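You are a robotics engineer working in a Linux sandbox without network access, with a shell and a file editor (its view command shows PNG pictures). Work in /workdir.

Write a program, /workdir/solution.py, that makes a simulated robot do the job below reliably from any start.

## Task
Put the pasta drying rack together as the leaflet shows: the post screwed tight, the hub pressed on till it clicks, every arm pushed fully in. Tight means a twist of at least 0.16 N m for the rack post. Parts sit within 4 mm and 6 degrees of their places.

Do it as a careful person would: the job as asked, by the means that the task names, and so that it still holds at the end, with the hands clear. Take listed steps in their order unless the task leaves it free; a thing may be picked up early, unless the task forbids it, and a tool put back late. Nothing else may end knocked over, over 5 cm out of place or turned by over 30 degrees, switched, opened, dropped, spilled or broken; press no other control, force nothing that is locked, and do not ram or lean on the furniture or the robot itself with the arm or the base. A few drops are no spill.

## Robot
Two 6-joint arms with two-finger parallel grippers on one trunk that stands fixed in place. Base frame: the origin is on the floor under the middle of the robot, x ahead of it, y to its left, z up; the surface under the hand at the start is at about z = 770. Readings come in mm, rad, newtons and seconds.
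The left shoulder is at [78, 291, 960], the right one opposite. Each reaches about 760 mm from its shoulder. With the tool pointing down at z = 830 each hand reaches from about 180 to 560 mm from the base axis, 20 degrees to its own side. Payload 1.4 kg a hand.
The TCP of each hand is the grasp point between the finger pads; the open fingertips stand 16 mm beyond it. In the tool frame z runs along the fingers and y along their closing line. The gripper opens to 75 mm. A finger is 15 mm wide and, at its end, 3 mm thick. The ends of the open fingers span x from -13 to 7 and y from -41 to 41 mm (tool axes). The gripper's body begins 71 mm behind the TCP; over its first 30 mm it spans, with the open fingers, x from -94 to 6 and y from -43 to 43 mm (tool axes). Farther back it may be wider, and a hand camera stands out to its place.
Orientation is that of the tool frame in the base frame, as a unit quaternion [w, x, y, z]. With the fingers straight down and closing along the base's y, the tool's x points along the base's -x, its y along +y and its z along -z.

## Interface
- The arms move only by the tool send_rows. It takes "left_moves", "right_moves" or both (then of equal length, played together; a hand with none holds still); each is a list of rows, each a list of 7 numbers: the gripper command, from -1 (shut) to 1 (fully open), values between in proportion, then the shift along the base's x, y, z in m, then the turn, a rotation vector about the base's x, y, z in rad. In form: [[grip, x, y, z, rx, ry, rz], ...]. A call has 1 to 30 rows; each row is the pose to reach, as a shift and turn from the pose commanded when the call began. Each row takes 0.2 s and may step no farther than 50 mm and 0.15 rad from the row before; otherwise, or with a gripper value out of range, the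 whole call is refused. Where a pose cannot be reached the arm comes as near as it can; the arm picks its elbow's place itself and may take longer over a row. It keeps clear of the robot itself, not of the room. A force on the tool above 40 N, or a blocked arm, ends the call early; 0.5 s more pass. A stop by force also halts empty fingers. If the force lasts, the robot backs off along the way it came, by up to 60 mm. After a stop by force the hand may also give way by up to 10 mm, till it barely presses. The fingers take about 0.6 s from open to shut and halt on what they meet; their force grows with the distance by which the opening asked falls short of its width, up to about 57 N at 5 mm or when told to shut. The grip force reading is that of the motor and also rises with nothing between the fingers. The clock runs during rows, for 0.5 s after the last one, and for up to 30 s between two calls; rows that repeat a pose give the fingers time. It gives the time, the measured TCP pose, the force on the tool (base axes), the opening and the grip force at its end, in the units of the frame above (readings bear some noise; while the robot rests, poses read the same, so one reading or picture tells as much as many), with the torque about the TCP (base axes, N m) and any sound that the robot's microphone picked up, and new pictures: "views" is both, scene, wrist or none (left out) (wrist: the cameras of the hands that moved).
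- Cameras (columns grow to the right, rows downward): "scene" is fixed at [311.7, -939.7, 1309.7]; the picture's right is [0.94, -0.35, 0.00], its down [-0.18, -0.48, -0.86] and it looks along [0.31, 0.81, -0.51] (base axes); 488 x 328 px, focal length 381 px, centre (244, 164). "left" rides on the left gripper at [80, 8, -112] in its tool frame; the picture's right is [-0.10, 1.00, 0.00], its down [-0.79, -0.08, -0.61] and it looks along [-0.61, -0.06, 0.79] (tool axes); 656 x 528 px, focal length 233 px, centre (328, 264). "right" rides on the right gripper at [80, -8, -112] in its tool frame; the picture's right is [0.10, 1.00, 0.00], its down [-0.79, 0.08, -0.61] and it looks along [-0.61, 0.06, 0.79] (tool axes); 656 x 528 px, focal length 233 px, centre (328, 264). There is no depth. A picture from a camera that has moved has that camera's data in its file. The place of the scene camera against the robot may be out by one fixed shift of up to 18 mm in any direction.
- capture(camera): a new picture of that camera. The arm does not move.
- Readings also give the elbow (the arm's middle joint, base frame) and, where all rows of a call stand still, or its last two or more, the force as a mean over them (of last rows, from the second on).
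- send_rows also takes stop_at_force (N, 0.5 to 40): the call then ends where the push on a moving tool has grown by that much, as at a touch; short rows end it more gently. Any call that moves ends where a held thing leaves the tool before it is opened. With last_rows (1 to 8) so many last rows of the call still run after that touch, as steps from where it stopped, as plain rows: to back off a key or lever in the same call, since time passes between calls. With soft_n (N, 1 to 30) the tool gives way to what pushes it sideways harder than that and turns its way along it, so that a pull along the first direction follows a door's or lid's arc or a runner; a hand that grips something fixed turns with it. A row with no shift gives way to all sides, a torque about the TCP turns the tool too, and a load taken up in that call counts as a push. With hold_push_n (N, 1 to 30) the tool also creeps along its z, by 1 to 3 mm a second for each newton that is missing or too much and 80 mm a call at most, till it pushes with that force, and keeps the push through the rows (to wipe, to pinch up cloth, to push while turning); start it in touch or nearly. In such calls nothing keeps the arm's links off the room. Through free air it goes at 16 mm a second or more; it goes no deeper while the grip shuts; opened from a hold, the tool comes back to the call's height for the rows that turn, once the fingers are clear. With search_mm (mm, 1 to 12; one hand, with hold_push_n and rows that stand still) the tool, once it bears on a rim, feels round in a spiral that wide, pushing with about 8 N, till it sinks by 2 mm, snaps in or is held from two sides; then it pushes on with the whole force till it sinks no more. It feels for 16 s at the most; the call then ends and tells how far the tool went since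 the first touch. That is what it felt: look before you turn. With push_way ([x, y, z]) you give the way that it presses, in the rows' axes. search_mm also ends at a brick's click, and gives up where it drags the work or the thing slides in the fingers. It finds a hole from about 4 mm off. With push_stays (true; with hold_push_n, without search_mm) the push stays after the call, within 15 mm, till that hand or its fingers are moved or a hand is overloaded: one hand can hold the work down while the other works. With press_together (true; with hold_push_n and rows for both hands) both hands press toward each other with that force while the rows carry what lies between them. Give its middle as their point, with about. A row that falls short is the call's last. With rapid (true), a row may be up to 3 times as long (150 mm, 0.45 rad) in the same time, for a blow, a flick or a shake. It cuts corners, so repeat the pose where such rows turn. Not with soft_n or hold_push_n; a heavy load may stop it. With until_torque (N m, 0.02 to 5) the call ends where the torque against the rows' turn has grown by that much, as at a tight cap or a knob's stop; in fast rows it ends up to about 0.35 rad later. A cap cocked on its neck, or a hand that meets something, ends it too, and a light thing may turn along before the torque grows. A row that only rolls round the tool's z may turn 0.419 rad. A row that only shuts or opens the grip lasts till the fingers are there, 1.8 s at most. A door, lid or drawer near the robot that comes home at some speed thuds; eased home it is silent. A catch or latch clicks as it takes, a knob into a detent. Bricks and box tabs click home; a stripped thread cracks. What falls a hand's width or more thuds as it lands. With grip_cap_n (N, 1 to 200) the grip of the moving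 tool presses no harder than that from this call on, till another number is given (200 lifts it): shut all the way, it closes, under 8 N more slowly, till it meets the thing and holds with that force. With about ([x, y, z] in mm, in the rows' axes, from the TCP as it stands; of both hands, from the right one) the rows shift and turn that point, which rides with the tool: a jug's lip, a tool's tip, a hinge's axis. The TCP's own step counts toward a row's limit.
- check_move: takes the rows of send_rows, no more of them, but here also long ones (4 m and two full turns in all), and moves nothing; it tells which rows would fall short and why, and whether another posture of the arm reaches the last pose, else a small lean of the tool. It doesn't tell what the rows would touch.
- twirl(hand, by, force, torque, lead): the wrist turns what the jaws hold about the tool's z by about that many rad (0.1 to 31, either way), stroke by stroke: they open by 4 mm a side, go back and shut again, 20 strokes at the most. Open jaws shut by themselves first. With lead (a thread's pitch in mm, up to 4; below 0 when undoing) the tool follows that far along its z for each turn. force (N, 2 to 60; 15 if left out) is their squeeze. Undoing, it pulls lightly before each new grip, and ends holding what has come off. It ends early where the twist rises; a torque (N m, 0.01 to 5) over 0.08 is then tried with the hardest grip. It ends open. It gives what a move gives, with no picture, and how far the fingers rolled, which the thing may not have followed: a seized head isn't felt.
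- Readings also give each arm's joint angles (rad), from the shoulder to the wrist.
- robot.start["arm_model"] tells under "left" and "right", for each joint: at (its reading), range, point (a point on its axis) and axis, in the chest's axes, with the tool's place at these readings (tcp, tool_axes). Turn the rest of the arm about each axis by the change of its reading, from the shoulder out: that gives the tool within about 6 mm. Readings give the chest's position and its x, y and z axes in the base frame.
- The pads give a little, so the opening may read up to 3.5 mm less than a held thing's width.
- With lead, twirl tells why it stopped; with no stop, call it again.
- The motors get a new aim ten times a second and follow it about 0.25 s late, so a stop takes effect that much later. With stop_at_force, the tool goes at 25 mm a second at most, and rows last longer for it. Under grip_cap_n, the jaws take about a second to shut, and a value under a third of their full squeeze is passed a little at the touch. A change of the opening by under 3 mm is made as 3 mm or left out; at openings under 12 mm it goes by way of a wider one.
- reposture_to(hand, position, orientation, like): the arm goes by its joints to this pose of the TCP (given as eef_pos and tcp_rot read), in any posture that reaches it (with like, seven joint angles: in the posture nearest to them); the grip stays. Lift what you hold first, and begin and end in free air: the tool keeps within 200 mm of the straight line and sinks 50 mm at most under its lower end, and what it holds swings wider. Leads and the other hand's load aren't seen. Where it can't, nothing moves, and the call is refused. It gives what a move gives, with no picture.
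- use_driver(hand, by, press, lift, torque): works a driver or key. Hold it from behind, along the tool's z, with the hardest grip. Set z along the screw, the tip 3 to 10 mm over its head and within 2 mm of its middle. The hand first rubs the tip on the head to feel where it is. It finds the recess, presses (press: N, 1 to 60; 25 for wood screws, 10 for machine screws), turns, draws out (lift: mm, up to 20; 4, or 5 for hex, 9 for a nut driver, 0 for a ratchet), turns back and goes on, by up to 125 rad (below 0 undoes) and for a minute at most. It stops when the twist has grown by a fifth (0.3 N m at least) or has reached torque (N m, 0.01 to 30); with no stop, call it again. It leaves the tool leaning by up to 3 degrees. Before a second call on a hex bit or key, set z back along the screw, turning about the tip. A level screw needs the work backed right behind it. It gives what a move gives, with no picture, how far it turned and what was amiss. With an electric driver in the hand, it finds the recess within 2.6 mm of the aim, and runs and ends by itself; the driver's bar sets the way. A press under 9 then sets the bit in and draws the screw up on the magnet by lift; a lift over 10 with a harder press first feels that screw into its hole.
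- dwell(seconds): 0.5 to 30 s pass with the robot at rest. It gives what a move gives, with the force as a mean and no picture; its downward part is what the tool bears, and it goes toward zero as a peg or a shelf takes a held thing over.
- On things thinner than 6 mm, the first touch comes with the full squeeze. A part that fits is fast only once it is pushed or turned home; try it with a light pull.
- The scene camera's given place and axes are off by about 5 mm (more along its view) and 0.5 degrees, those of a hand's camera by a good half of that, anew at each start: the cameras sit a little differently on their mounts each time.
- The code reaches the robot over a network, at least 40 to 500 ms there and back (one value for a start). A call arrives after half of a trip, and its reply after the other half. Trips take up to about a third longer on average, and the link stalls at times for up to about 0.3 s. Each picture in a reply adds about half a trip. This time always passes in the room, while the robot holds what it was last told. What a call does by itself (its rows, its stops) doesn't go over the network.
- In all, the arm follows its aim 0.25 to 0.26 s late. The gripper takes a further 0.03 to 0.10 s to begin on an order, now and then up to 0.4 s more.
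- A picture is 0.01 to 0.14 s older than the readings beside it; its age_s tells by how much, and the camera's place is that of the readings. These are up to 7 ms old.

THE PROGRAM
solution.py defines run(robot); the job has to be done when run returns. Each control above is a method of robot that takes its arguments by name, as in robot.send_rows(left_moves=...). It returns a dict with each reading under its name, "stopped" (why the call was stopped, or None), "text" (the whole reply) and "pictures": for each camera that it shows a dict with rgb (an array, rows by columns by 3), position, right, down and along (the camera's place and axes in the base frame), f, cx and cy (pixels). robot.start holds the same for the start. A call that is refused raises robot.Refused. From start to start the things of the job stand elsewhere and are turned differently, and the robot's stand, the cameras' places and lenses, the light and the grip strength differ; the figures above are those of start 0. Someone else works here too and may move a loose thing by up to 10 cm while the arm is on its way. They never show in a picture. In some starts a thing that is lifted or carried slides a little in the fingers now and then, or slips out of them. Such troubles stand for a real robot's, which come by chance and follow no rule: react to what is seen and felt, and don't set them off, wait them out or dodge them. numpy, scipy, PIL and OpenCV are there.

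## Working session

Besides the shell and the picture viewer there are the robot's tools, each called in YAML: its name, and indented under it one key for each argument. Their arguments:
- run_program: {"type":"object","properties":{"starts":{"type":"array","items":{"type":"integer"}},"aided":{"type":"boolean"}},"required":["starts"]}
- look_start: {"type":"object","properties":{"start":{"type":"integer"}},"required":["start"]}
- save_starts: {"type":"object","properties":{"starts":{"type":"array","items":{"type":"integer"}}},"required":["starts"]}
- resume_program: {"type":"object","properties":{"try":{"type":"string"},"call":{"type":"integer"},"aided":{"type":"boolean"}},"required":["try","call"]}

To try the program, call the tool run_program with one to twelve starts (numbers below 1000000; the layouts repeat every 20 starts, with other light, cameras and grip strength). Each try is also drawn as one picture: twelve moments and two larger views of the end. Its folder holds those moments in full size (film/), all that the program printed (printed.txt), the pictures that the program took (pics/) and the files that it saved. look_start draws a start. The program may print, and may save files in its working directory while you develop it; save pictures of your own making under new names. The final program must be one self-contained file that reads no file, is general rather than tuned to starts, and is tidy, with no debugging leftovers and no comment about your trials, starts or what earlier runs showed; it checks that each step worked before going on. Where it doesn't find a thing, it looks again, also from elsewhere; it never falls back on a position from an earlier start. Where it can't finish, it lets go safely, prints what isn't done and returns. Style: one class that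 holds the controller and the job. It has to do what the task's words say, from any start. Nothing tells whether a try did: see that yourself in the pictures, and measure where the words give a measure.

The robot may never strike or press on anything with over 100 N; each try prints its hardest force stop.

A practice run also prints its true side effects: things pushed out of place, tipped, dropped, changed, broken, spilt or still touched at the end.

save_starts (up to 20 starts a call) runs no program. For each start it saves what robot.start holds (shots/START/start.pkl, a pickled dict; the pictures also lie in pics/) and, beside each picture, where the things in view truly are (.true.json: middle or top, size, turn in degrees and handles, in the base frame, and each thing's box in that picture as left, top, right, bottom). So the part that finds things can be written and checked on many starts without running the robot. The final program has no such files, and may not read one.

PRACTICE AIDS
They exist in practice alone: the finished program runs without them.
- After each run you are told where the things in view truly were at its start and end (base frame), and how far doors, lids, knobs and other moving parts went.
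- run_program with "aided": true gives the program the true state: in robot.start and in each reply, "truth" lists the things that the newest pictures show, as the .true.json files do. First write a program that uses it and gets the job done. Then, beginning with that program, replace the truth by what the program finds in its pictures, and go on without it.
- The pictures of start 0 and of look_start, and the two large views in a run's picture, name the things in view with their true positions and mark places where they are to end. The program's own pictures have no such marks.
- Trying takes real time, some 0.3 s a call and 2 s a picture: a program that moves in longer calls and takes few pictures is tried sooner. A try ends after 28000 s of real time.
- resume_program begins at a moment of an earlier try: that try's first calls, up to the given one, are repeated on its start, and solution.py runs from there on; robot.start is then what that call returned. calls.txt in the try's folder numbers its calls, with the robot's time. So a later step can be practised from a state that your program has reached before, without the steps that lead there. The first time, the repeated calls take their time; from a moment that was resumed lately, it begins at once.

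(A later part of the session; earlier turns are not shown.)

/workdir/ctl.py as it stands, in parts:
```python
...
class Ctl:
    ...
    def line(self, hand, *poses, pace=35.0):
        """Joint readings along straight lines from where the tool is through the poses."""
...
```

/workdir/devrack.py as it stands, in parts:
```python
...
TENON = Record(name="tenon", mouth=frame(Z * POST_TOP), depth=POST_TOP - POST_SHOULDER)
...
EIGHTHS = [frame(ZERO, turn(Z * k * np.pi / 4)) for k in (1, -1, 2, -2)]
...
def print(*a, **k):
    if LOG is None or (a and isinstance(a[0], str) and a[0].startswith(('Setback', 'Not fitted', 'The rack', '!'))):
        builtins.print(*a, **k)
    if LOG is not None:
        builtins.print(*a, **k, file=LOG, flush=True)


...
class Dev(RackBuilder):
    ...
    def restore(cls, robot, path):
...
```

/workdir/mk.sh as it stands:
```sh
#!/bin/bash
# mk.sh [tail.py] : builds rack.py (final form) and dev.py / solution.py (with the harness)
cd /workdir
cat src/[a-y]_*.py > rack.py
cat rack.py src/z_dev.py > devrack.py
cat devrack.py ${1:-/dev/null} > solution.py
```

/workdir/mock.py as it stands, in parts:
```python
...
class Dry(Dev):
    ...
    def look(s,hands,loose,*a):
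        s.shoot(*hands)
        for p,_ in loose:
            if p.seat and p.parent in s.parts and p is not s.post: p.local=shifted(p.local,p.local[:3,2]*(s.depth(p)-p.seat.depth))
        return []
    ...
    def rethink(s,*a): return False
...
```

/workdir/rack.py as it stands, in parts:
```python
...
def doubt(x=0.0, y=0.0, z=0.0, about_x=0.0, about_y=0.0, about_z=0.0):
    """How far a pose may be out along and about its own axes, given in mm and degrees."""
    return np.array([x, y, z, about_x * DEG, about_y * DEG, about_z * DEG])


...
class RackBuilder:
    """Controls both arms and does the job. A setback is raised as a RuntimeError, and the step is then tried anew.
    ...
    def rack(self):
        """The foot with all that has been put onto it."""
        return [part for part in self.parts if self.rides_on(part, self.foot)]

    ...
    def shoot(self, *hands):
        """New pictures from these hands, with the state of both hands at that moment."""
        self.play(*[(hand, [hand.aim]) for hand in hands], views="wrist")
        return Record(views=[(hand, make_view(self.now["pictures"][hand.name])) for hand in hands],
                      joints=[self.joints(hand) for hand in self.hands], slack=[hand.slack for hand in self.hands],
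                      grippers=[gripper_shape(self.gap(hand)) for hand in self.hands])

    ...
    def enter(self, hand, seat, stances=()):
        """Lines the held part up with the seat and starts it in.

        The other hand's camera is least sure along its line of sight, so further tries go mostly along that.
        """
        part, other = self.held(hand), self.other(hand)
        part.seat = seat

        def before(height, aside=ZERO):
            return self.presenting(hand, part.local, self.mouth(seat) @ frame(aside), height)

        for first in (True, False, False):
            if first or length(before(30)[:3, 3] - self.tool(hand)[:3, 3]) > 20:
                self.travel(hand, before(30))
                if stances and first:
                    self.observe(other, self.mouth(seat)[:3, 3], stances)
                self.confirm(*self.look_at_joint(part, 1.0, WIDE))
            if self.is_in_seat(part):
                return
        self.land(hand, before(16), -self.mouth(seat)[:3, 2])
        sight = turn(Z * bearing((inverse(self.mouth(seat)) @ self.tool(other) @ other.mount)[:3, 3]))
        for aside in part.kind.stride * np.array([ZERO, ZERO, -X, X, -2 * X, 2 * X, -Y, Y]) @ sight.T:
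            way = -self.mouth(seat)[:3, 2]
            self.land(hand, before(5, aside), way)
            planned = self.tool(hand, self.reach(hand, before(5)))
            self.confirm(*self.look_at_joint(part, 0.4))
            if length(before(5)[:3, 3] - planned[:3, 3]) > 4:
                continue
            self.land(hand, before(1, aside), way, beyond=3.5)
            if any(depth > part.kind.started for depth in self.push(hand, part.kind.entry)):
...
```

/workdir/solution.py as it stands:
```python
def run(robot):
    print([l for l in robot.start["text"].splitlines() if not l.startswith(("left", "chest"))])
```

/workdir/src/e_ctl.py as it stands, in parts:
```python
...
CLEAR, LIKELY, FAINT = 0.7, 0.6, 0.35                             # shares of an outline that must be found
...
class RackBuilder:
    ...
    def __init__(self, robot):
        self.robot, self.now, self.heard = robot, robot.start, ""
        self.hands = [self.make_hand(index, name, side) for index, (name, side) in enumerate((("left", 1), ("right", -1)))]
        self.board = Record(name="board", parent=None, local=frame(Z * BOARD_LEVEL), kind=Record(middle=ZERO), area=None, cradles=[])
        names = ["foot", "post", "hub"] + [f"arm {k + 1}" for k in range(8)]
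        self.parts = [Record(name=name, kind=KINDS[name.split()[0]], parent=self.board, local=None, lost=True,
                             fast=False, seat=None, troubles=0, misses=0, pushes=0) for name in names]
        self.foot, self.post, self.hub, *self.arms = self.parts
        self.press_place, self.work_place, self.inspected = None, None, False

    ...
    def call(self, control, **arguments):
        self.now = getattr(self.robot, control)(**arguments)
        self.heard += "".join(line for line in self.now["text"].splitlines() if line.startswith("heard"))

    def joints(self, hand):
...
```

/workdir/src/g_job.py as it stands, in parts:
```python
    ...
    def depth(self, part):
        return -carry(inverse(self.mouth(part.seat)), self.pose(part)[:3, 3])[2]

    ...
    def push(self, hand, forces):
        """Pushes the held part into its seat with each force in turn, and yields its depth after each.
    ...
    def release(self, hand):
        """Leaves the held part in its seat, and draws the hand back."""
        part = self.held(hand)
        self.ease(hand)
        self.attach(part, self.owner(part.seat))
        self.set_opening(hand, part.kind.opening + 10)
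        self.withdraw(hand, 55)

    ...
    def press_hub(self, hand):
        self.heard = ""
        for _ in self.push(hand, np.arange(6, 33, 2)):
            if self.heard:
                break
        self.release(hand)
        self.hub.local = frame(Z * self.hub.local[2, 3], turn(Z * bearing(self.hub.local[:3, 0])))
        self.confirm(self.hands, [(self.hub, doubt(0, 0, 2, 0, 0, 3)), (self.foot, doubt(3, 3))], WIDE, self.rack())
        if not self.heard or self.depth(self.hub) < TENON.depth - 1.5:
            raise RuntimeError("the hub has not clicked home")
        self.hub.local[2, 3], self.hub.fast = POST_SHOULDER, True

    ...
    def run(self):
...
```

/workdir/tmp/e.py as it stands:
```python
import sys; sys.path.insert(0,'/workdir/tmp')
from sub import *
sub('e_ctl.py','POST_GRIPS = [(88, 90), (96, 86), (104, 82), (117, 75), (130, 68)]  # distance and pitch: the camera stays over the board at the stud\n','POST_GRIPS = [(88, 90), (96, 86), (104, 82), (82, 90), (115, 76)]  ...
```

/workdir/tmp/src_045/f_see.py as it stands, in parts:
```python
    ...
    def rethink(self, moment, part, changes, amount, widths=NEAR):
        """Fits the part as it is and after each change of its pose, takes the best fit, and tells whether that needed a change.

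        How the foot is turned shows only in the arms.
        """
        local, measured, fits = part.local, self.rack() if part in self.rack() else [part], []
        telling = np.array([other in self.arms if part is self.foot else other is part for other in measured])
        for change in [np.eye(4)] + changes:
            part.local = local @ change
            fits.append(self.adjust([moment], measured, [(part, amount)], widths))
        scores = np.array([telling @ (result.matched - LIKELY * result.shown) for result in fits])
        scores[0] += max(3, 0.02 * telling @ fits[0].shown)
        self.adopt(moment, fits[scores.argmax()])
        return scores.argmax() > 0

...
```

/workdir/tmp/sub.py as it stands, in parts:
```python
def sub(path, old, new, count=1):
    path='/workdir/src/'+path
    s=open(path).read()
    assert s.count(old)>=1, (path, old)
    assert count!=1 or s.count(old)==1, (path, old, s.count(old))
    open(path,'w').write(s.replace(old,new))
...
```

resume_program:
  try: "047_start777"
  call: 186

```text
start 777: the program ran to its end; ended at 487 s after 0 calls; force stops 0; side effects: pasta hub is still touched; picture: runs/050_start777/film.png
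truly, at the start (base frame, mm): rack arm middle [520.0, 109.0, 793.0], turned -90.0 degrees; rack arm middle [520.0, -391.0, 793.0], turned -90.0 degrees; rack arm middle [520.0, 154.0, 793.0], turned -90.0 degrees; rack arm middle [520.0, -436.0, 793.0], turned -90.0 degrees; rack arm middle [520.0, 199.0, 793.0], turned -90.0 degrees; rack arm middle [520.0, -481.0, 793.0], turned -90.0 degrees; rack arm middle [520.0, 244.0, 793.0], turned -90.0 degrees; rack arm middle [520.0, -526.0, 793.0], turned -90.0 degrees; rack post middle [553.0, -327.0, 801.0], turned -90.0 degrees; rack hub middle [510.0, 32.0, 806.0], turned -90.0 degrees; tea towel middle [514.0, 450.0, 771.0], its own corners [[719.0, 292.0, 771.0], [722.0, 593.0, 771.0], [319.0, 602.0, 771.0], [316.0, 300.0, 771.0]], 100% lying open
truly, at the end (base frame, mm): rack arm middle [520.0, 110.0, 793.0], turned -90.0 degrees; rack arm middle [520.0, -390.0, 793.0], turned -90.0 degrees; rack arm middle [520.0, 155.0, 793.0], turned -90.0 degrees; rack arm middle [520.0, -435.0, 793.0], turned -90.0 degrees; rack arm middle [520.0, 200.0, 793.0], turned -90.0 degrees; rack arm middle [520.0, -480.0, 793.0], turned -90.0 degrees; rack arm middle [520.0, 245.0, 793.0], turned -90.0 degrees; rack arm middle [520.0, -525.0, 793.0], turned -90.0 degrees; rack post middle [494.0, -145.0, 907.0], turned 148.0 degrees; rack hub middle [494.0, -145.0, 1027.0], turned -107.0 degrees; pasta rack foot middle [494.0, -145.0, 796.0], turned 125.0 degrees; green work board middle [570.0, -140.0, 783.0], turned -90.0 degrees; pasta rack leaflet middle [893.0, -115.0, 903.0], turned -90.0 degrees
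['t: 487.1', 'right_eef_pos: [492.6, -149.1, 1029.8]', 'right_tcp_rot: [0.246, -0.173, 0.953, 0.038]', 'right_wrist_force: [-0.2, -1.1, 26.1]', 'right_ft_torque: [0.0, -0.15, 0.06]', 'right_finger_gap: 26.2', 'right_grip_force: 57.9', 'right_joint angles: [0.339, 0.461, 0.0, 1.089, 1.089, 1.573, -0.021]', 'right_elbow: [189.9, -254.0, 1196.2]', "right joints allow a turn about the tool's z of: [2.094, -2.094]"]
```

resume_program:
  try: "047_start777"
  call: 175

```text
start 777: the program ran to its end; ended at 474 s after 0 calls; force stops 0; side effects: pasta hub is still touched; picture: runs/051_start777/film.png
truly, at the start (base frame, mm): rack arm middle [520.0, 109.0, 793.0], turned -90.0 degrees; rack arm middle [520.0, -391.0, 793.0], turned -90.0 degrees; rack arm middle [520.0, 154.0, 793.0], turned -90.0 degrees; rack arm middle [520.0, -436.0, 793.0], turned -90.0 degrees; rack arm middle [520.0, 199.0, 793.0], turned -90.0 degrees; rack arm middle [520.0, -481.0, 793.0], turned -90.0 degrees; rack arm middle [520.0, 244.0, 793.0], turned -90.0 degrees; rack arm middle [520.0, -526.0, 793.0], turned -90.0 degrees; rack post middle [553.0, -327.0, 801.0], turned -90.0 degrees; rack hub middle [510.0, 32.0, 806.0], turned -90.0 degrees; tea towel middle [514.0, 450.0, 771.0], its own corners [[719.0, 292.0, 771.0], [722.0, 593.0, 771.0], [319.0, 602.0, 771.0], [316.0, 300.0, 771.0]], 100% lying open
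truly, at the end (base frame, mm): rack arm middle [520.0, 110.0, 793.0], turned -90.0 degrees; rack arm middle [520.0, -390.0, 793.0], turned -90.0 degrees; rack arm middle [520.0, 155.0, 793.0], turned -90.0 degrees; rack arm middle [520.0, -435.0, 793.0], turned -90.0 degrees; rack arm middle [520.0, 200.0, 793.0], turned -90.0 degrees; rack arm middle [520.0, -480.0, 793.0], turned -90.0 degrees; rack arm middle [520.0, 245.0, 793.0], turned -90.0 degrees; rack arm middle [520.0, -525.0, 793.0], turned -90.0 degrees; rack post middle [494.0, -145.0, 907.0], turned 148.0 degrees; rack hub middle [493.0, -145.0, 1027.0], turned -107.0 degrees; pasta rack foot middle [494.0, -145.0, 796.0], turned 125.0 degrees; green work board middle [570.0, -140.0, 783.0], turned -90.0 degrees; pasta rack leaflet middle [893.0, -115.0, 903.0], turned -90.0 degrees
['t: 474.2', 'right_eef_pos: [495.4, -147.6, 1039.5]', 'right_tcp_rot: [0.26, -0.172, 0.949, 0.043]', 'right_wrist_force: [2.3, 0.1, 9.0]', 'right_ft_torque: [-0.1, 0.11, 0.04]', 'right_finger_gap: 26.2', 'right_grip_force: 57.9', 'right_joint angles: [0.337, 0.45, 0.0, 1.075, 1.082, 1.567, -0.021]', 'right_elbow: [186.9, -255.0, 1198.2]', "right joints allow a turn about the tool's z of: [2.094, -2.094]"]
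```

resume_program:
  try: "047_start777"
  call: 182

```text
start 777: the program ran to its end; ended at 483 s after 0 calls; force stops 0; side effects: pasta hub is still touched; picture: runs/052_start777/film.png
truly, at the start (base frame, mm): rack arm middle [520.0, 109.0, 793.0], turned -90.0 degrees; rack arm middle [520.0, -391.0, 793.0], turned -90.0 degrees; rack arm middle [520.0, 154.0, 793.0], turned -90.0 degrees; rack arm middle [520.0, -436.0, 793.0], turned -90.0 degrees; rack arm middle [520.0, 199.0, 793.0], turned -90.0 degrees; rack arm middle [520.0, -481.0, 793.0], turned -90.0 degrees; rack arm middle [520.0, 244.0, 793.0], turned -90.0 degrees; rack arm middle [520.0, -526.0, 793.0], turned -90.0 degrees; rack post middle [553.0, -327.0, 801.0], turned -90.0 degrees; rack hub middle [510.0, 32.0, 806.0], turned -90.0 degrees; tea towel middle [514.0, 450.0, 771.0], its own corners [[719.0, 292.0, 771.0], [722.0, 593.0, 771.0], [319.0, 602.0, 771.0], [316.0, 300.0, 771.0]], 100% lying open
truly, at the end (base frame, mm): rack arm middle [520.0, 110.0, 793.0], turned -90.0 degrees; rack arm middle [520.0, -390.0, 793.0], turned -90.0 degrees; rack arm middle [520.0, 155.0, 793.0], turned -90.0 degrees; rack arm middle [520.0, -435.0, 793.0], turned -90.0 degrees; rack arm middle [520.0, 200.0, 793.0], turned -90.0 degrees; rack arm middle [520.0, -480.0, 793.0], turned -90.0 degrees; rack arm middle [520.0, 245.0, 793.0], turned -90.0 degrees; rack arm middle [520.0, -525.0, 793.0], turned -90.0 degrees; rack post middle [494.0, -145.0, 907.0], turned 148.0 degrees; rack hub middle [493.0, -145.0, 1027.0], turned -107.0 degrees; pasta rack foot middle [494.0, -145.0, 796.0], turned 125.0 degrees; green work board middle [570.0,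 -140.0, 783.0], turned -90.0 degrees; pasta rack leaflet middle [893.0, -115.0, 903.0], turned -90.0 degrees
['t: 482.4', 'right_eef_pos: [492.4, -148.7, 1035.1]', 'right_tcp_rot: [0.252, -0.173, 0.951, 0.04]', 'right_wrist_force: [0.5, -1.0, 20.2]', 'right_ft_torque: [-0.05, 0.0, 0.04]', 'right_finger_gap: 26.2', 'right_grip_force: 57.9', 'right_joint angles: [0.339, 0.449, 0.0, 1.089, 1.086, 1.571, -0.021]', 'right_elbow: [186.9, -255.0, 1198.2]', "right joints allow a turn about the tool's z of: [2.094, -2.094]"]
```

resume_program:
  try: "047_start777"
  call: 173

```text
start 777: the program ran to its end; ended at 472 s after 0 calls; force stops 0; side effects: pasta hub is still touched; picture: runs/053_start777/film.png
truly, at the start (base frame, mm): rack arm middle [520.0, 109.0, 793.0], turned -90.0 degrees; rack arm middle [520.0, -391.0, 793.0], turned -90.0 degrees; rack arm middle [520.0, 154.0, 793.0], turned -90.0 degrees; rack arm middle [520.0, -436.0, 793.0], turned -90.0 degrees; rack arm middle [520.0, 199.0, 793.0], turned -90.0 degrees; rack arm middle [520.0, -481.0, 793.0], turned -90.0 degrees; rack arm middle [520.0, 244.0, 793.0], turned -90.0 degrees; rack arm middle [520.0, -526.0, 793.0], turned -90.0 degrees; rack post middle [553.0, -327.0, 801.0], turned -90.0 degrees; rack hub middle [510.0, 32.0, 806.0], turned -90.0 degrees; tea towel middle [514.0, 450.0, 771.0], its own corners [[719.0, 292.0, 771.0], [722.0, 593.0, 771.0], [319.0, 602.0, 771.0], [316.0, 300.0, 771.0]], 100% lying open
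truly, at the end (base frame, mm): rack arm middle [520.0, 110.0, 793.0], turned -90.0 degrees; rack arm middle [520.0, -390.0, 793.0], turned -90.0 degrees; rack arm middle [520.0, 155.0, 793.0], turned -90.0 degrees; rack arm middle [520.0, -435.0, 793.0], turned -90.0 degrees; rack arm middle [520.0, 200.0, 793.0], turned -90.0 degrees; rack arm middle [520.0, -480.0, 793.0], turned -90.0 degrees; rack arm middle [520.0, 245.0, 793.0], turned -90.0 degrees; rack arm middle [520.0, -525.0, 793.0], turned -90.0 degrees; rack post middle [493.0, -145.0, 907.0], turned 148.0 degrees; rack hub middle [493.0, -145.0, 1027.0], turned -106.0 degrees; pasta rack foot middle [494.0, -145.0, 796.0], turned 125.0 degrees; green work board middle [570.0, -140.0, 783.0], turned -90.0 degrees; pasta rack leaflet middle [893.0, -115.0, 903.0], turned -90.0 degrees
['t: 471.7', 'right_eef_pos: [495.1, -147.8, 1039.8]', 'right_tcp_rot: [0.251, -0.172, 0.952, 0.042]', 'right_wrist_force: [1.4, 0.0, 5.0]', 'right_ft_torque: [0.01, -0.2, 0.0]', 'right_finger_gap: 26.2', 'right_grip_force: 57.9', 'right_joint angles: [0.337, 0.473, 0.0, 1.035, 1.119, 1.567, -0.021]', 'right_elbow: [191.9, -254.0, 1195.2]', "right joints allow a turn about the tool's z of: [2.094, -2.094]", 'heard: snap']
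```

resume_program:
  try: "047_start777"
  call: 174

```text
start 777: the program ran to its end; ended at 473 s after 0 calls; force stops 0; side effects: pasta hub is still touched; picture: runs/054_start777/film.png
truly, at the start (base frame, mm): rack arm middle [520.0, 109.0, 793.0], turned -90.0 degrees; rack arm middle [520.0, -391.0, 793.0], turned -90.0 degrees; rack arm middle [520.0, 154.0, 793.0], turned -90.0 degrees; rack arm middle [520.0, -436.0, 793.0], turned -90.0 degrees; rack arm middle [520.0, 199.0, 793.0], turned -90.0 degrees; rack arm middle [520.0, -481.0, 793.0], turned -90.0 degrees; rack arm middle [520.0, 244.0, 793.0], turned -90.0 degrees; rack arm middle [520.0, -526.0, 793.0], turned -90.0 degrees; rack post middle [553.0, -327.0, 801.0], turned -90.0 degrees; rack hub middle [510.0, 32.0, 806.0], turned -90.0 degrees; tea towel middle [514.0, 450.0, 771.0], its own corners [[719.0, 292.0, 771.0], [722.0, 593.0, 771.0], [319.0, 602.0, 771.0], [316.0, 300.0, 771.0]], 100% lying open
truly, at the end (base frame, mm): rack arm middle [520.0, 110.0, 793.0], turned -90.0 degrees; rack arm middle [520.0, -390.0, 793.0], turned -90.0 degrees; rack arm middle [520.0, 155.0, 793.0], turned -90.0 degrees; rack arm middle [520.0, -435.0, 793.0], turned -90.0 degrees; rack arm middle [520.0, 200.0, 793.0], turned -90.0 degrees; rack arm middle [520.0, -480.0, 793.0], turned -90.0 degrees; rack arm middle [520.0, 245.0, 793.0], turned -90.0 degrees; rack arm middle [520.0, -525.0, 793.0], turned -90.0 degrees; rack post middle [494.0, -145.0, 907.0], turned 148.0 degrees; rack hub middle [493.0, -145.0, 1027.0], turned -107.0 degrees; pasta rack foot middle [494.0, -145.0, 796.0], turned 125.0 degrees; green work board middle [570.0,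 -140.0, 783.0], turned -90.0 degrees; pasta rack leaflet middle [893.0, -115.0, 903.0], turned -90.0 degrees
['t: 472.9', 'right_eef_pos: [495.3, -147.4, 1039.8]', 'right_tcp_rot: [0.259, -0.172, 0.95, 0.044]', 'right_wrist_force: [5.7, 1.0, 10.3]', 'right_ft_torque: [-0.14, 0.19, 0.04]', 'right_finger_gap: 26.2', 'right_grip_force: 57.9', 'right_joint angles: [0.337, 0.456, 0.0, 1.065, 1.091, 1.567, -0.019]', 'right_elbow: [187.9, -255.0, 1197.2]', "right joints allow a turn about the tool's z of: [2.094, -2.094]"]
```

```bash
cd /workdir && python3 - <<'E'
import sys; sys.path.insert(0,'/workdir/tmp')
from sub import *
import subprocess
print(subprocess.run('grep -n "heard" src/*.py mock.py',shell=True,capture_output=True,text=True).stdout)
sub('e_ctl.py','self.robot, self.now, self.heard = robot, robot.start, ""','self.robot, self.now, self.clicked = robot, robot.start, False')
sub('e_ctl.py','''        self.heard += "".join(line for line in self.now["text"].splitlines() if line.startswith("heard"))
''','''        self.clicked |= any(line.startswith("heard") and "snap" in line for line in self.now["text"].splitlines())
''')
sub('g_job.py','''        self.heard = ""
        for _ in self.push(hand, np.arange(6, 33, 2)):
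            if self.heard:
                break
        self.release(hand)
''','''        """Presses till the hub has clicked, which it may have done as it entered.

        Both the click and the picture must tell that it is home; from the third press on, either will do.
        """
        for _ in self.push(hand, np.arange(6, 33, 2)):
            if self.clicked:
                break
        self.hub.pushes += 1
        self.release(hand)
''')
sub('g_job.py','''        if not self.heard or self.depth(self.hub) < TENON.depth - 1.5:
''','''        signs = self.clicked, self.depth(self.hub) > TENON.depth - 1.5
        if not (any(signs) if self.hub.pushes > 2 else all(signs)):
''')
sub('f_see.py','''        How the foot is turned shows only in the arms.
''','''        How the foot is turned shows only in which arms are there, however well each of them fits.
''')
sub('f_see.py','''        for change in [np.eye(4)] + changes:
''','''        enough, even = (CLEAR, 0.45) if part is self.foot else (1.0, LIKELY)
        for change in [np.eye(4)] + changes:
''')
sub('f_see.py','''telling @ (result.matched - LIKELY * result.shown) for result in fits])''','''telling @ (np.minimum(result.matched, enough * result.shown) - even * result.shown) for result in fits])''')
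E
head -3 src/f_see.py | cat -A | cut -c1-60; tail -3 src/e_ctl.py | cat -A | cut -c1-80; sed -n 4,38p runs/048_start119/log.txt | cut -c1-210
```

```text
src/e_ctl.py:39:        self.robot, self.now, self.heard = robot, robot.start, ""
src/e_ctl.py:70:        self.heard += "".join(line for line in self.now["text"].splitlines() if line.startswith("heard"))
src/g_job.py:388:        self.heard = ""
src/g_job.py:390:            if self.heard:
src/g_job.py:395:        if not self.heard or self.depth(self.hub) < TENON.depth - 1.5:
mock.py:54:            if d>12 and s.held(h) is s.hub: s.heard='snap'

    # ------------------------------------------------------
$
    def shoot(self, *hands):$
                self.land(hand, goal, way)$
$
$
== stand_post call 16 t 34.9 rack [638.34 -138.91 779.57]
  [19] look r x1  post:0.77 e8/31 [-0.3 -0.7 6.1 -0.4 0.6 0] slack [0.1] 
  [20] mistaken post False [48, 35]
  [21] land r [-2.1 0.8 -0.2]
  [22] look r x1  post:0.62 e1/12 [0 0.2 0.2 0.1 -0.1 0] slack [0.1] 
  [23] land r [-1.9 0.3 -0.4]
  [26] look r x1  post:0.88 e11/11 [0.1 0.5 -0.8 0.2 -0.8 0] slack [0.0] 
  [29] look lr x1  post:0.47 e11/19 [1.9 0 0.1 0 0.4 0] AT [-1.1 -2.1 23.6] tilt [1.2 -0.2] foot:0.04 e3/117 [0.2 1.3 0 0 0 0] slack [0.4, 0.2] 
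  [30] land r [0.4 0.4 -2]
  [31] land r [-0.4 -0.6 -0.2]
  [32] look lr x1  post:0.46 e10/20 [0.3 0 0 0 0 0] AT [-1.2 -2 5] tilt [0 -0.1] foot:0.04 e4/109 [0.3 0.3 0 0 0 0] slack [0.4, 0.3] 
  [33] land r [-0.8 0.4 0.4]
!  [36] t=110.9 send_rows stopped in row 2 (right hand): the arm was blocked ['stopped in row 2 (right hand): the arm was blocked; the commanded pose is now the measur
  [37] push 3:0.6 5:-0.1 7:2.2
  [40] land r [0 0.2 0.6]
  [41] look lr x1  post:0.49 e12/20 [0.2 0 0 0 0 0] AT [-0.3 0.6 5.7] tilt [0.1 -0.2] foot:0.03 e4/109 [0.3 0.1 0 0 0 0] slack [0.4, 0.3] 
  [42] land r [-0.5 -0.3 0.6]
!  [45] t=126.5 send_rows stopped in row 2 (right hand): the arm was blocked ['stopped in row 2 (right hand): the arm was blocked; the commanded pose is now the measur
  [46] push 3:0.4 5:-0.2 7:1.9
  [49] land r [-0.5 -0.1 -0.9]
  [50] look lr x1  post:0.46 e11/20 [0.1 0 0 0 0 0] AT [-0.2 -1.3 4.1] tilt [0.1 -0.1] foot:0.03 e4/108 [0.1 0 0 0 0 0] slack [0.4, 0.3] 
  [51] land r [-0.3 -0.2 1]
!  [54] t=142.0 send_rows stopped in row 2 (right hand): the arm was blocked ['stopped in row 2 (right hand): the arm was blocked; the commanded pose is now the measur
  [55] push 3:1.6 5:0.9 7:3.5
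  [58] land r [-0.5 0.8 0.7]
  [59] look lr x1  post:0.49 e12/20 [0.1 0 0 0 0 0] AT [-0.3 2.5 5.1] tilt [0 0.1] foot:0.02 e3/108 [0.1 0.1 0 0 0 0] slack [0.4, 0.3] 
  [60] land r [-0.2 -0.4 0.7]
!  [64] t=158.5 send_rows stopped in row 2 (right hand): the arm was blocked ['stopped in row 2 (right hand): the arm was blocked; the commanded pose is now the measur
  [65] push 3:0.7 5:0.2 7:-0.7 9:2.1
  [68] land r [0.3 -0.4 0.1]
  [69] look lr x1  post:0.48 e12/20 [0.1 0 0 0 0.4 0] AT [0.2 -4.9 5.3] tilt [0.2 0] foot:0.03 e4/110 [0.1 0 0 0 0 0] slack [0.4, 0.3] 
  [70] land r [-0.8 -0.4 0.6]
  [73] push 3:2.0 5:1.3 7:7.2
  [75] look lr x1  post:0.44 e10/20 [0.2 0 0 0.1 -0.7 0] AT [0.3 -1.5 -10.1] tilt [-0.1 -0.3] foot:0.02 e4/148 [0.4 0 0 0 0 0] slack [0.4, 0.2] 
== screw_post call 76 t 177.2 rack [638.7 -136.59 779.57]
```

```bash
cd /workdir && python3 - <<'E'
import sys; sys.path.insert(0,'/workdir/tmp')
from sub import *
sub('g_job.py','''        The other hand's camera is least sure along its line of sight, so further tries go mostly along that.
''','''        The other hand's camera is least sure along its line of sight, so further tries go mostly along that, and
        farther after each setback.
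''')
sub('g_job.py','''        for aside in part.kind.stride * np.array(''','''        stride = part.kind.stride * (1 + part.troubles / 2)
        for aside in stride * np.array(''')
p='/workdir/src/e_ctl.py'; s=open(p).read().rstrip('\n')+'\n'; open(p,'w').write(s)
E
./mk.sh; diff tmp/final_046.py rack.py; sed -n 1,75p mock.py
```

```text
601c601
<         self.robot, self.now, self.heard = robot, robot.start, ""
---
>         self.robot, self.now, self.clicked = robot, robot.start, False
632c632
<         self.heard += "".join(line for line in self.now["text"].splitlines() if line.startswith("heard"))
---
>         self.clicked |= any(line.startswith("heard") and "snap" in line for line in self.now["text"].splitlines())
891d890
< 
994c993
<         How the foot is turned shows only in the arms.
---
>         How the foot is turned shows only in which arms are there, however well each of them fits.
997a997
>         enough, even = (CLEAR, 0.45) if part is self.foot else (1.0, LIKELY)
1001c1001
<         scores = np.array([telling @ (result.matched - LIKELY * result.shown) for result in fits])
---
>         scores = np.array([telling @ (np.minimum(result.matched, enough * result.shown) - even * result.shown) for result in fits])
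1337c1337,1338
<         The other hand's camera is least sure along its line of sight, so further tries go mostly along that.
---
>         The other hand's camera is least sure along its line of sight, so further tries go mostly along that, and
>         farther after each setback.
1355c1356,1357
<         for aside in part.kind.stride * np.array([ZERO, ZERO, -X, X, -2 * X, 2 * X, -Y, Y]) @ sight.T:
---
>         stride = part.kind.stride * (1 + part.troubles / 2)
>         for aside in stride * np.array([ZERO, ZERO, -X, X, -2 * X, 2 * X, -Y, Y]) @ sight.T:
1534c1536,1539
<         self.heard = ""
---
>         """Presses till the hub has clicked, which it may have done as it entered.
> 
>         Both the click and the picture must tell that it is home; from the third press on, either will do.
>         """
1536c1541
<             if self.heard:
---
>             if self.clicked:
1537a1543
>         self.hub.pushes += 1
1541c1547,1548
<         if not self.heard or self.depth(self.hub) < TENON.depth - 1.5:
---
>         signs = self.clicked, self.depth(self.hub) > TENON.depth - 1.5
>         if not (any(signs) if self.hub.pushes > 2 else all(signs)):
"""kinematic stand-in for the robot, for checking logic offline"""
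import pickle,copy
from devrack import *
class Mock:
    class Refused(Exception): pass
    def __init__(s):
        s.start=pickle.load(open('/workdir/runs/025_start0/survey.pkl','rb'))[0]
        st=s.start; chest=frame(st["chest position"],axes_from(*st["chest axes"]))
        s.ch={n:make_chain(st['arm_model'][n],chest) for n in('left','right')}
        s.q={n:np.array(st[n+'_joint angles'])[JOINTS] for n in s.ch}; s.gap={n:75. for n in s.ch}; s.t=0; s.pics=0; s.calls=0
        s.cmd={n:forward(s.ch[n],s.q[n]) for n in s.ch}; s.width=lambda n:0; s.extra='t: 0'
    def reply(s):
        o=dict(s.start); o['stopped']=None; o['text']=s.extra; s.t+=0.75; o['t']=round(s.t,1); s.calls+=1
        for n in s.ch:
            P=forward(s.ch[n],s.q[n]); o[n+'_joint angles']=np.insert(s.q[n],2,0); o[n+'_eef_pos']=P[:3,3]; o[n+'_tcp_rot']=np.roll(Rotation.from_matrix(P[:3,:3]).as_quat(),1); o[n+'_finger_gap']=s.gap[n]
        return o
    def reposture_to(s,hand,position,orientation,like):
        s.cmd[hand]=pose_from(position,orientation); return s.reply()
    def send_rows(s,left_moves=None,right_moves=None,views=None):
        for n,rows in (('left',left_moves),('right',right_moves)):
            if rows is None: continue
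            assert 1<=len(rows)<=30; last=np.zeros(6)
            for r in rows:
                assert -1<=r[0]<=1
                st=np.array(r[1:])*[1000,1000,1000,1,1,1]
                assert length(st[:3]-last[:3])<=50 and length(turn_of(turn(st[3:])@turn(last[3:]).T))<=0.15,(st,last); last=st
                P=nudged(s.cmd[n],st); s.q[n],miss=solve(s.ch[n],P,s.q[n],s.ch[n].low-.03,s.ch[n].high+.03); assert miss<1,miss
            s.cmd[n]=P; g=(r[0]+1)*37.5
            if g!=s.__dict__.get('g'+n): s.t+=0.6
            s.__dict__['g'+n]=g; s.gap[n]=max(g,s.width(n)); s.pics+=views=='wrist'
        s.t+=0.2*len(left_moves or right_moves); return s.reply()
def nominal(s):
    for a,y in zip(s.arms,(-526,-481,-436,-391,109,154,199,244)): a.local=rod_frame([442.5,y,13.7],0)
    s.post.local=rod_frame([445.2,-327,21.5],0); s.foot.local=frame([638,-140,0]); s.hub.local=frame([510,32,0])
    for p in s.parts: p.lost=False
class Dry(Dev):
    strokes=0
    def save(s,n): pass
    def survey(s):
        for h in s.hands: s.take_command(h)
        nominal(s); s.board.area=((PLAN[...,0]>410)&(PLAN[...,0]<730)&(PLAN[...,1]>-560)&(PLAN[...,1]<280)).astype(np.uint8)
        s.board.cradles=[carry_beads(s.pose(p),p.kind.beads+[0,0,0,12]) for p in s.known() if p.kind.lies]
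    def look(s,hands,loose,*a):
        s.shoot(*hands)
        for p,_ in loose:
            if p.seat and p.parent in s.parts and p is not s.post: p.local=shifted(p.local,p.local[:3,2]*(s.depth(p)-p.seat.depth))
        return []
    def close_on(s,h,w): s.robot.__dict__['w'+h.name]=w; s.robot.width=lambda n:s.robot.__dict__.get('w'+n,0); super().close_on(h,w)
    def rethink(s,*a): return False
    def twist(s,h): s.strokes+=1; return -1.2 if s.strokes>11 else 0
    def give(s,h,j,*a,**k): return np.zeros(6)
    def push(s,h,f):
        for d in super().push(h,f):
            if d>12 and s.held(h) is s.hub: s.heard='snap'
            yield d
    def travel(s,h,g):
        t=s.robot.t; s.low=1e9; s.room=s.clearance(h); super().travel(h,g); s.room=None
        if s.low<20: print('    travel',h.name,g[:3,3].round(),'least room',round(s.low),'s',round(s.robot.t-t,1))
    room=None
    def follow(s,h,path,**w):
        if s.room: s.low=min(s.room(s.tool(h,q)) for q in path)
        super().follow(h,path,**w)
if __name__=='__main__':
    DEAD_BAND[:]=0; import devrack; devrack.MOST_SETBACKS=2
    r=Mock(); s=Dry(r); t=time.time(); s.run(); print('sim',r.t,'pics',r.pics,'calls',r.calls,'cpu',time.time()-t)
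```

```bash
cd /workdir && sed -i "s/if d>12 and s.held(h) is s.hub: s.heard='snap'/s.robot.extra='heard: snap' if s.held(h) is s.hub and d>float(os.environ.get('CLICK',12)) and not s.clicked else 't: 0'/; s/^import pickle,copy/import pickle,copy,os/; s/devrack.MOST_SETBACKS=2/devrack.MOST_SETBACKS=4/" mock.py
for c in 12 -99 99; do echo "CLICK=$c"; CLICK=$c timeout 170 python3 mock.py 2>&1 | grep -i "hub\|Setback\|The rack\|Not fitted\|Error\|Trace" | cut -c1-150; done
cat > tmp/re.py <<'E'
import sys; sys.path.insert(0,'/workdir')
from lk import *
for n in (500,549,622,662,709):
    s=Dev.restore(None,f'runs/048_start119/l{n:04d}.snap'); s.save=lambda n:0; s.play=lambda *a,**k:0; s.n=n
    hands,loose,widths,measured=s.spec; hands=[s.hands[h.index] for h in hands]
    RackBuilder.look(s,hands,[(s.foot,loose[0][1])],widths,s.rack())
    s.rethink(RackBuilder.shoot(s,*hands),s.foot,EIGHTHS,doubt(2,2,0,0,0,2))
E
mv tmp/re.py tmp/rethink_t.py; python3 tmp/rethink_t.py
```

```text
CLICK=12
== seat_hub call 123 t 300.0 rack [489 -148 779]
The rack is put together.
CLICK=-99
== seat_hub call 123 t 300.0 rack [489 -148 779]
The rack is put together.
CLICK=99
== seat_hub call 123 t 300.0 rack [489 -148 779]
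    ['seat_hub:1533', 'press_hub:1549'] call 158
Setback: the hub has not clicked home.
== press_hub_again call 160 t 370.6 rack [489 -148 779]
    ['press_hub_again:1563', 'press_hub:1549'] call 190
Setback: the hub has not clicked home.
== press_hub_again call 192 t 423.6 rack [489 -148 779]
The rack is put together.
  [500] mistaken foot False [101, -23, -22, 20, 33]
  [549] mistaken foot False [90, 23, 27, 48, 84]
!  [622] mistaken foot True [58, 47, 75, 55, 42]
!  [662] mistaken foot True [81, 84, 90, 113, 140]
  [709] mistaken foot False [94, 22, 27, 34, 9]
```

```bash
cd /workdir && ./mk.sh && cp rack.py solution.py && cp rack.py tmp/final_055.py && rm -rf tmp/src_055 && cp -r src tmp/src_055 && grep -c "Dev\|pickle" solution.py; awk 'length>145' solution.py | wc -l
```

```text
0
0
```

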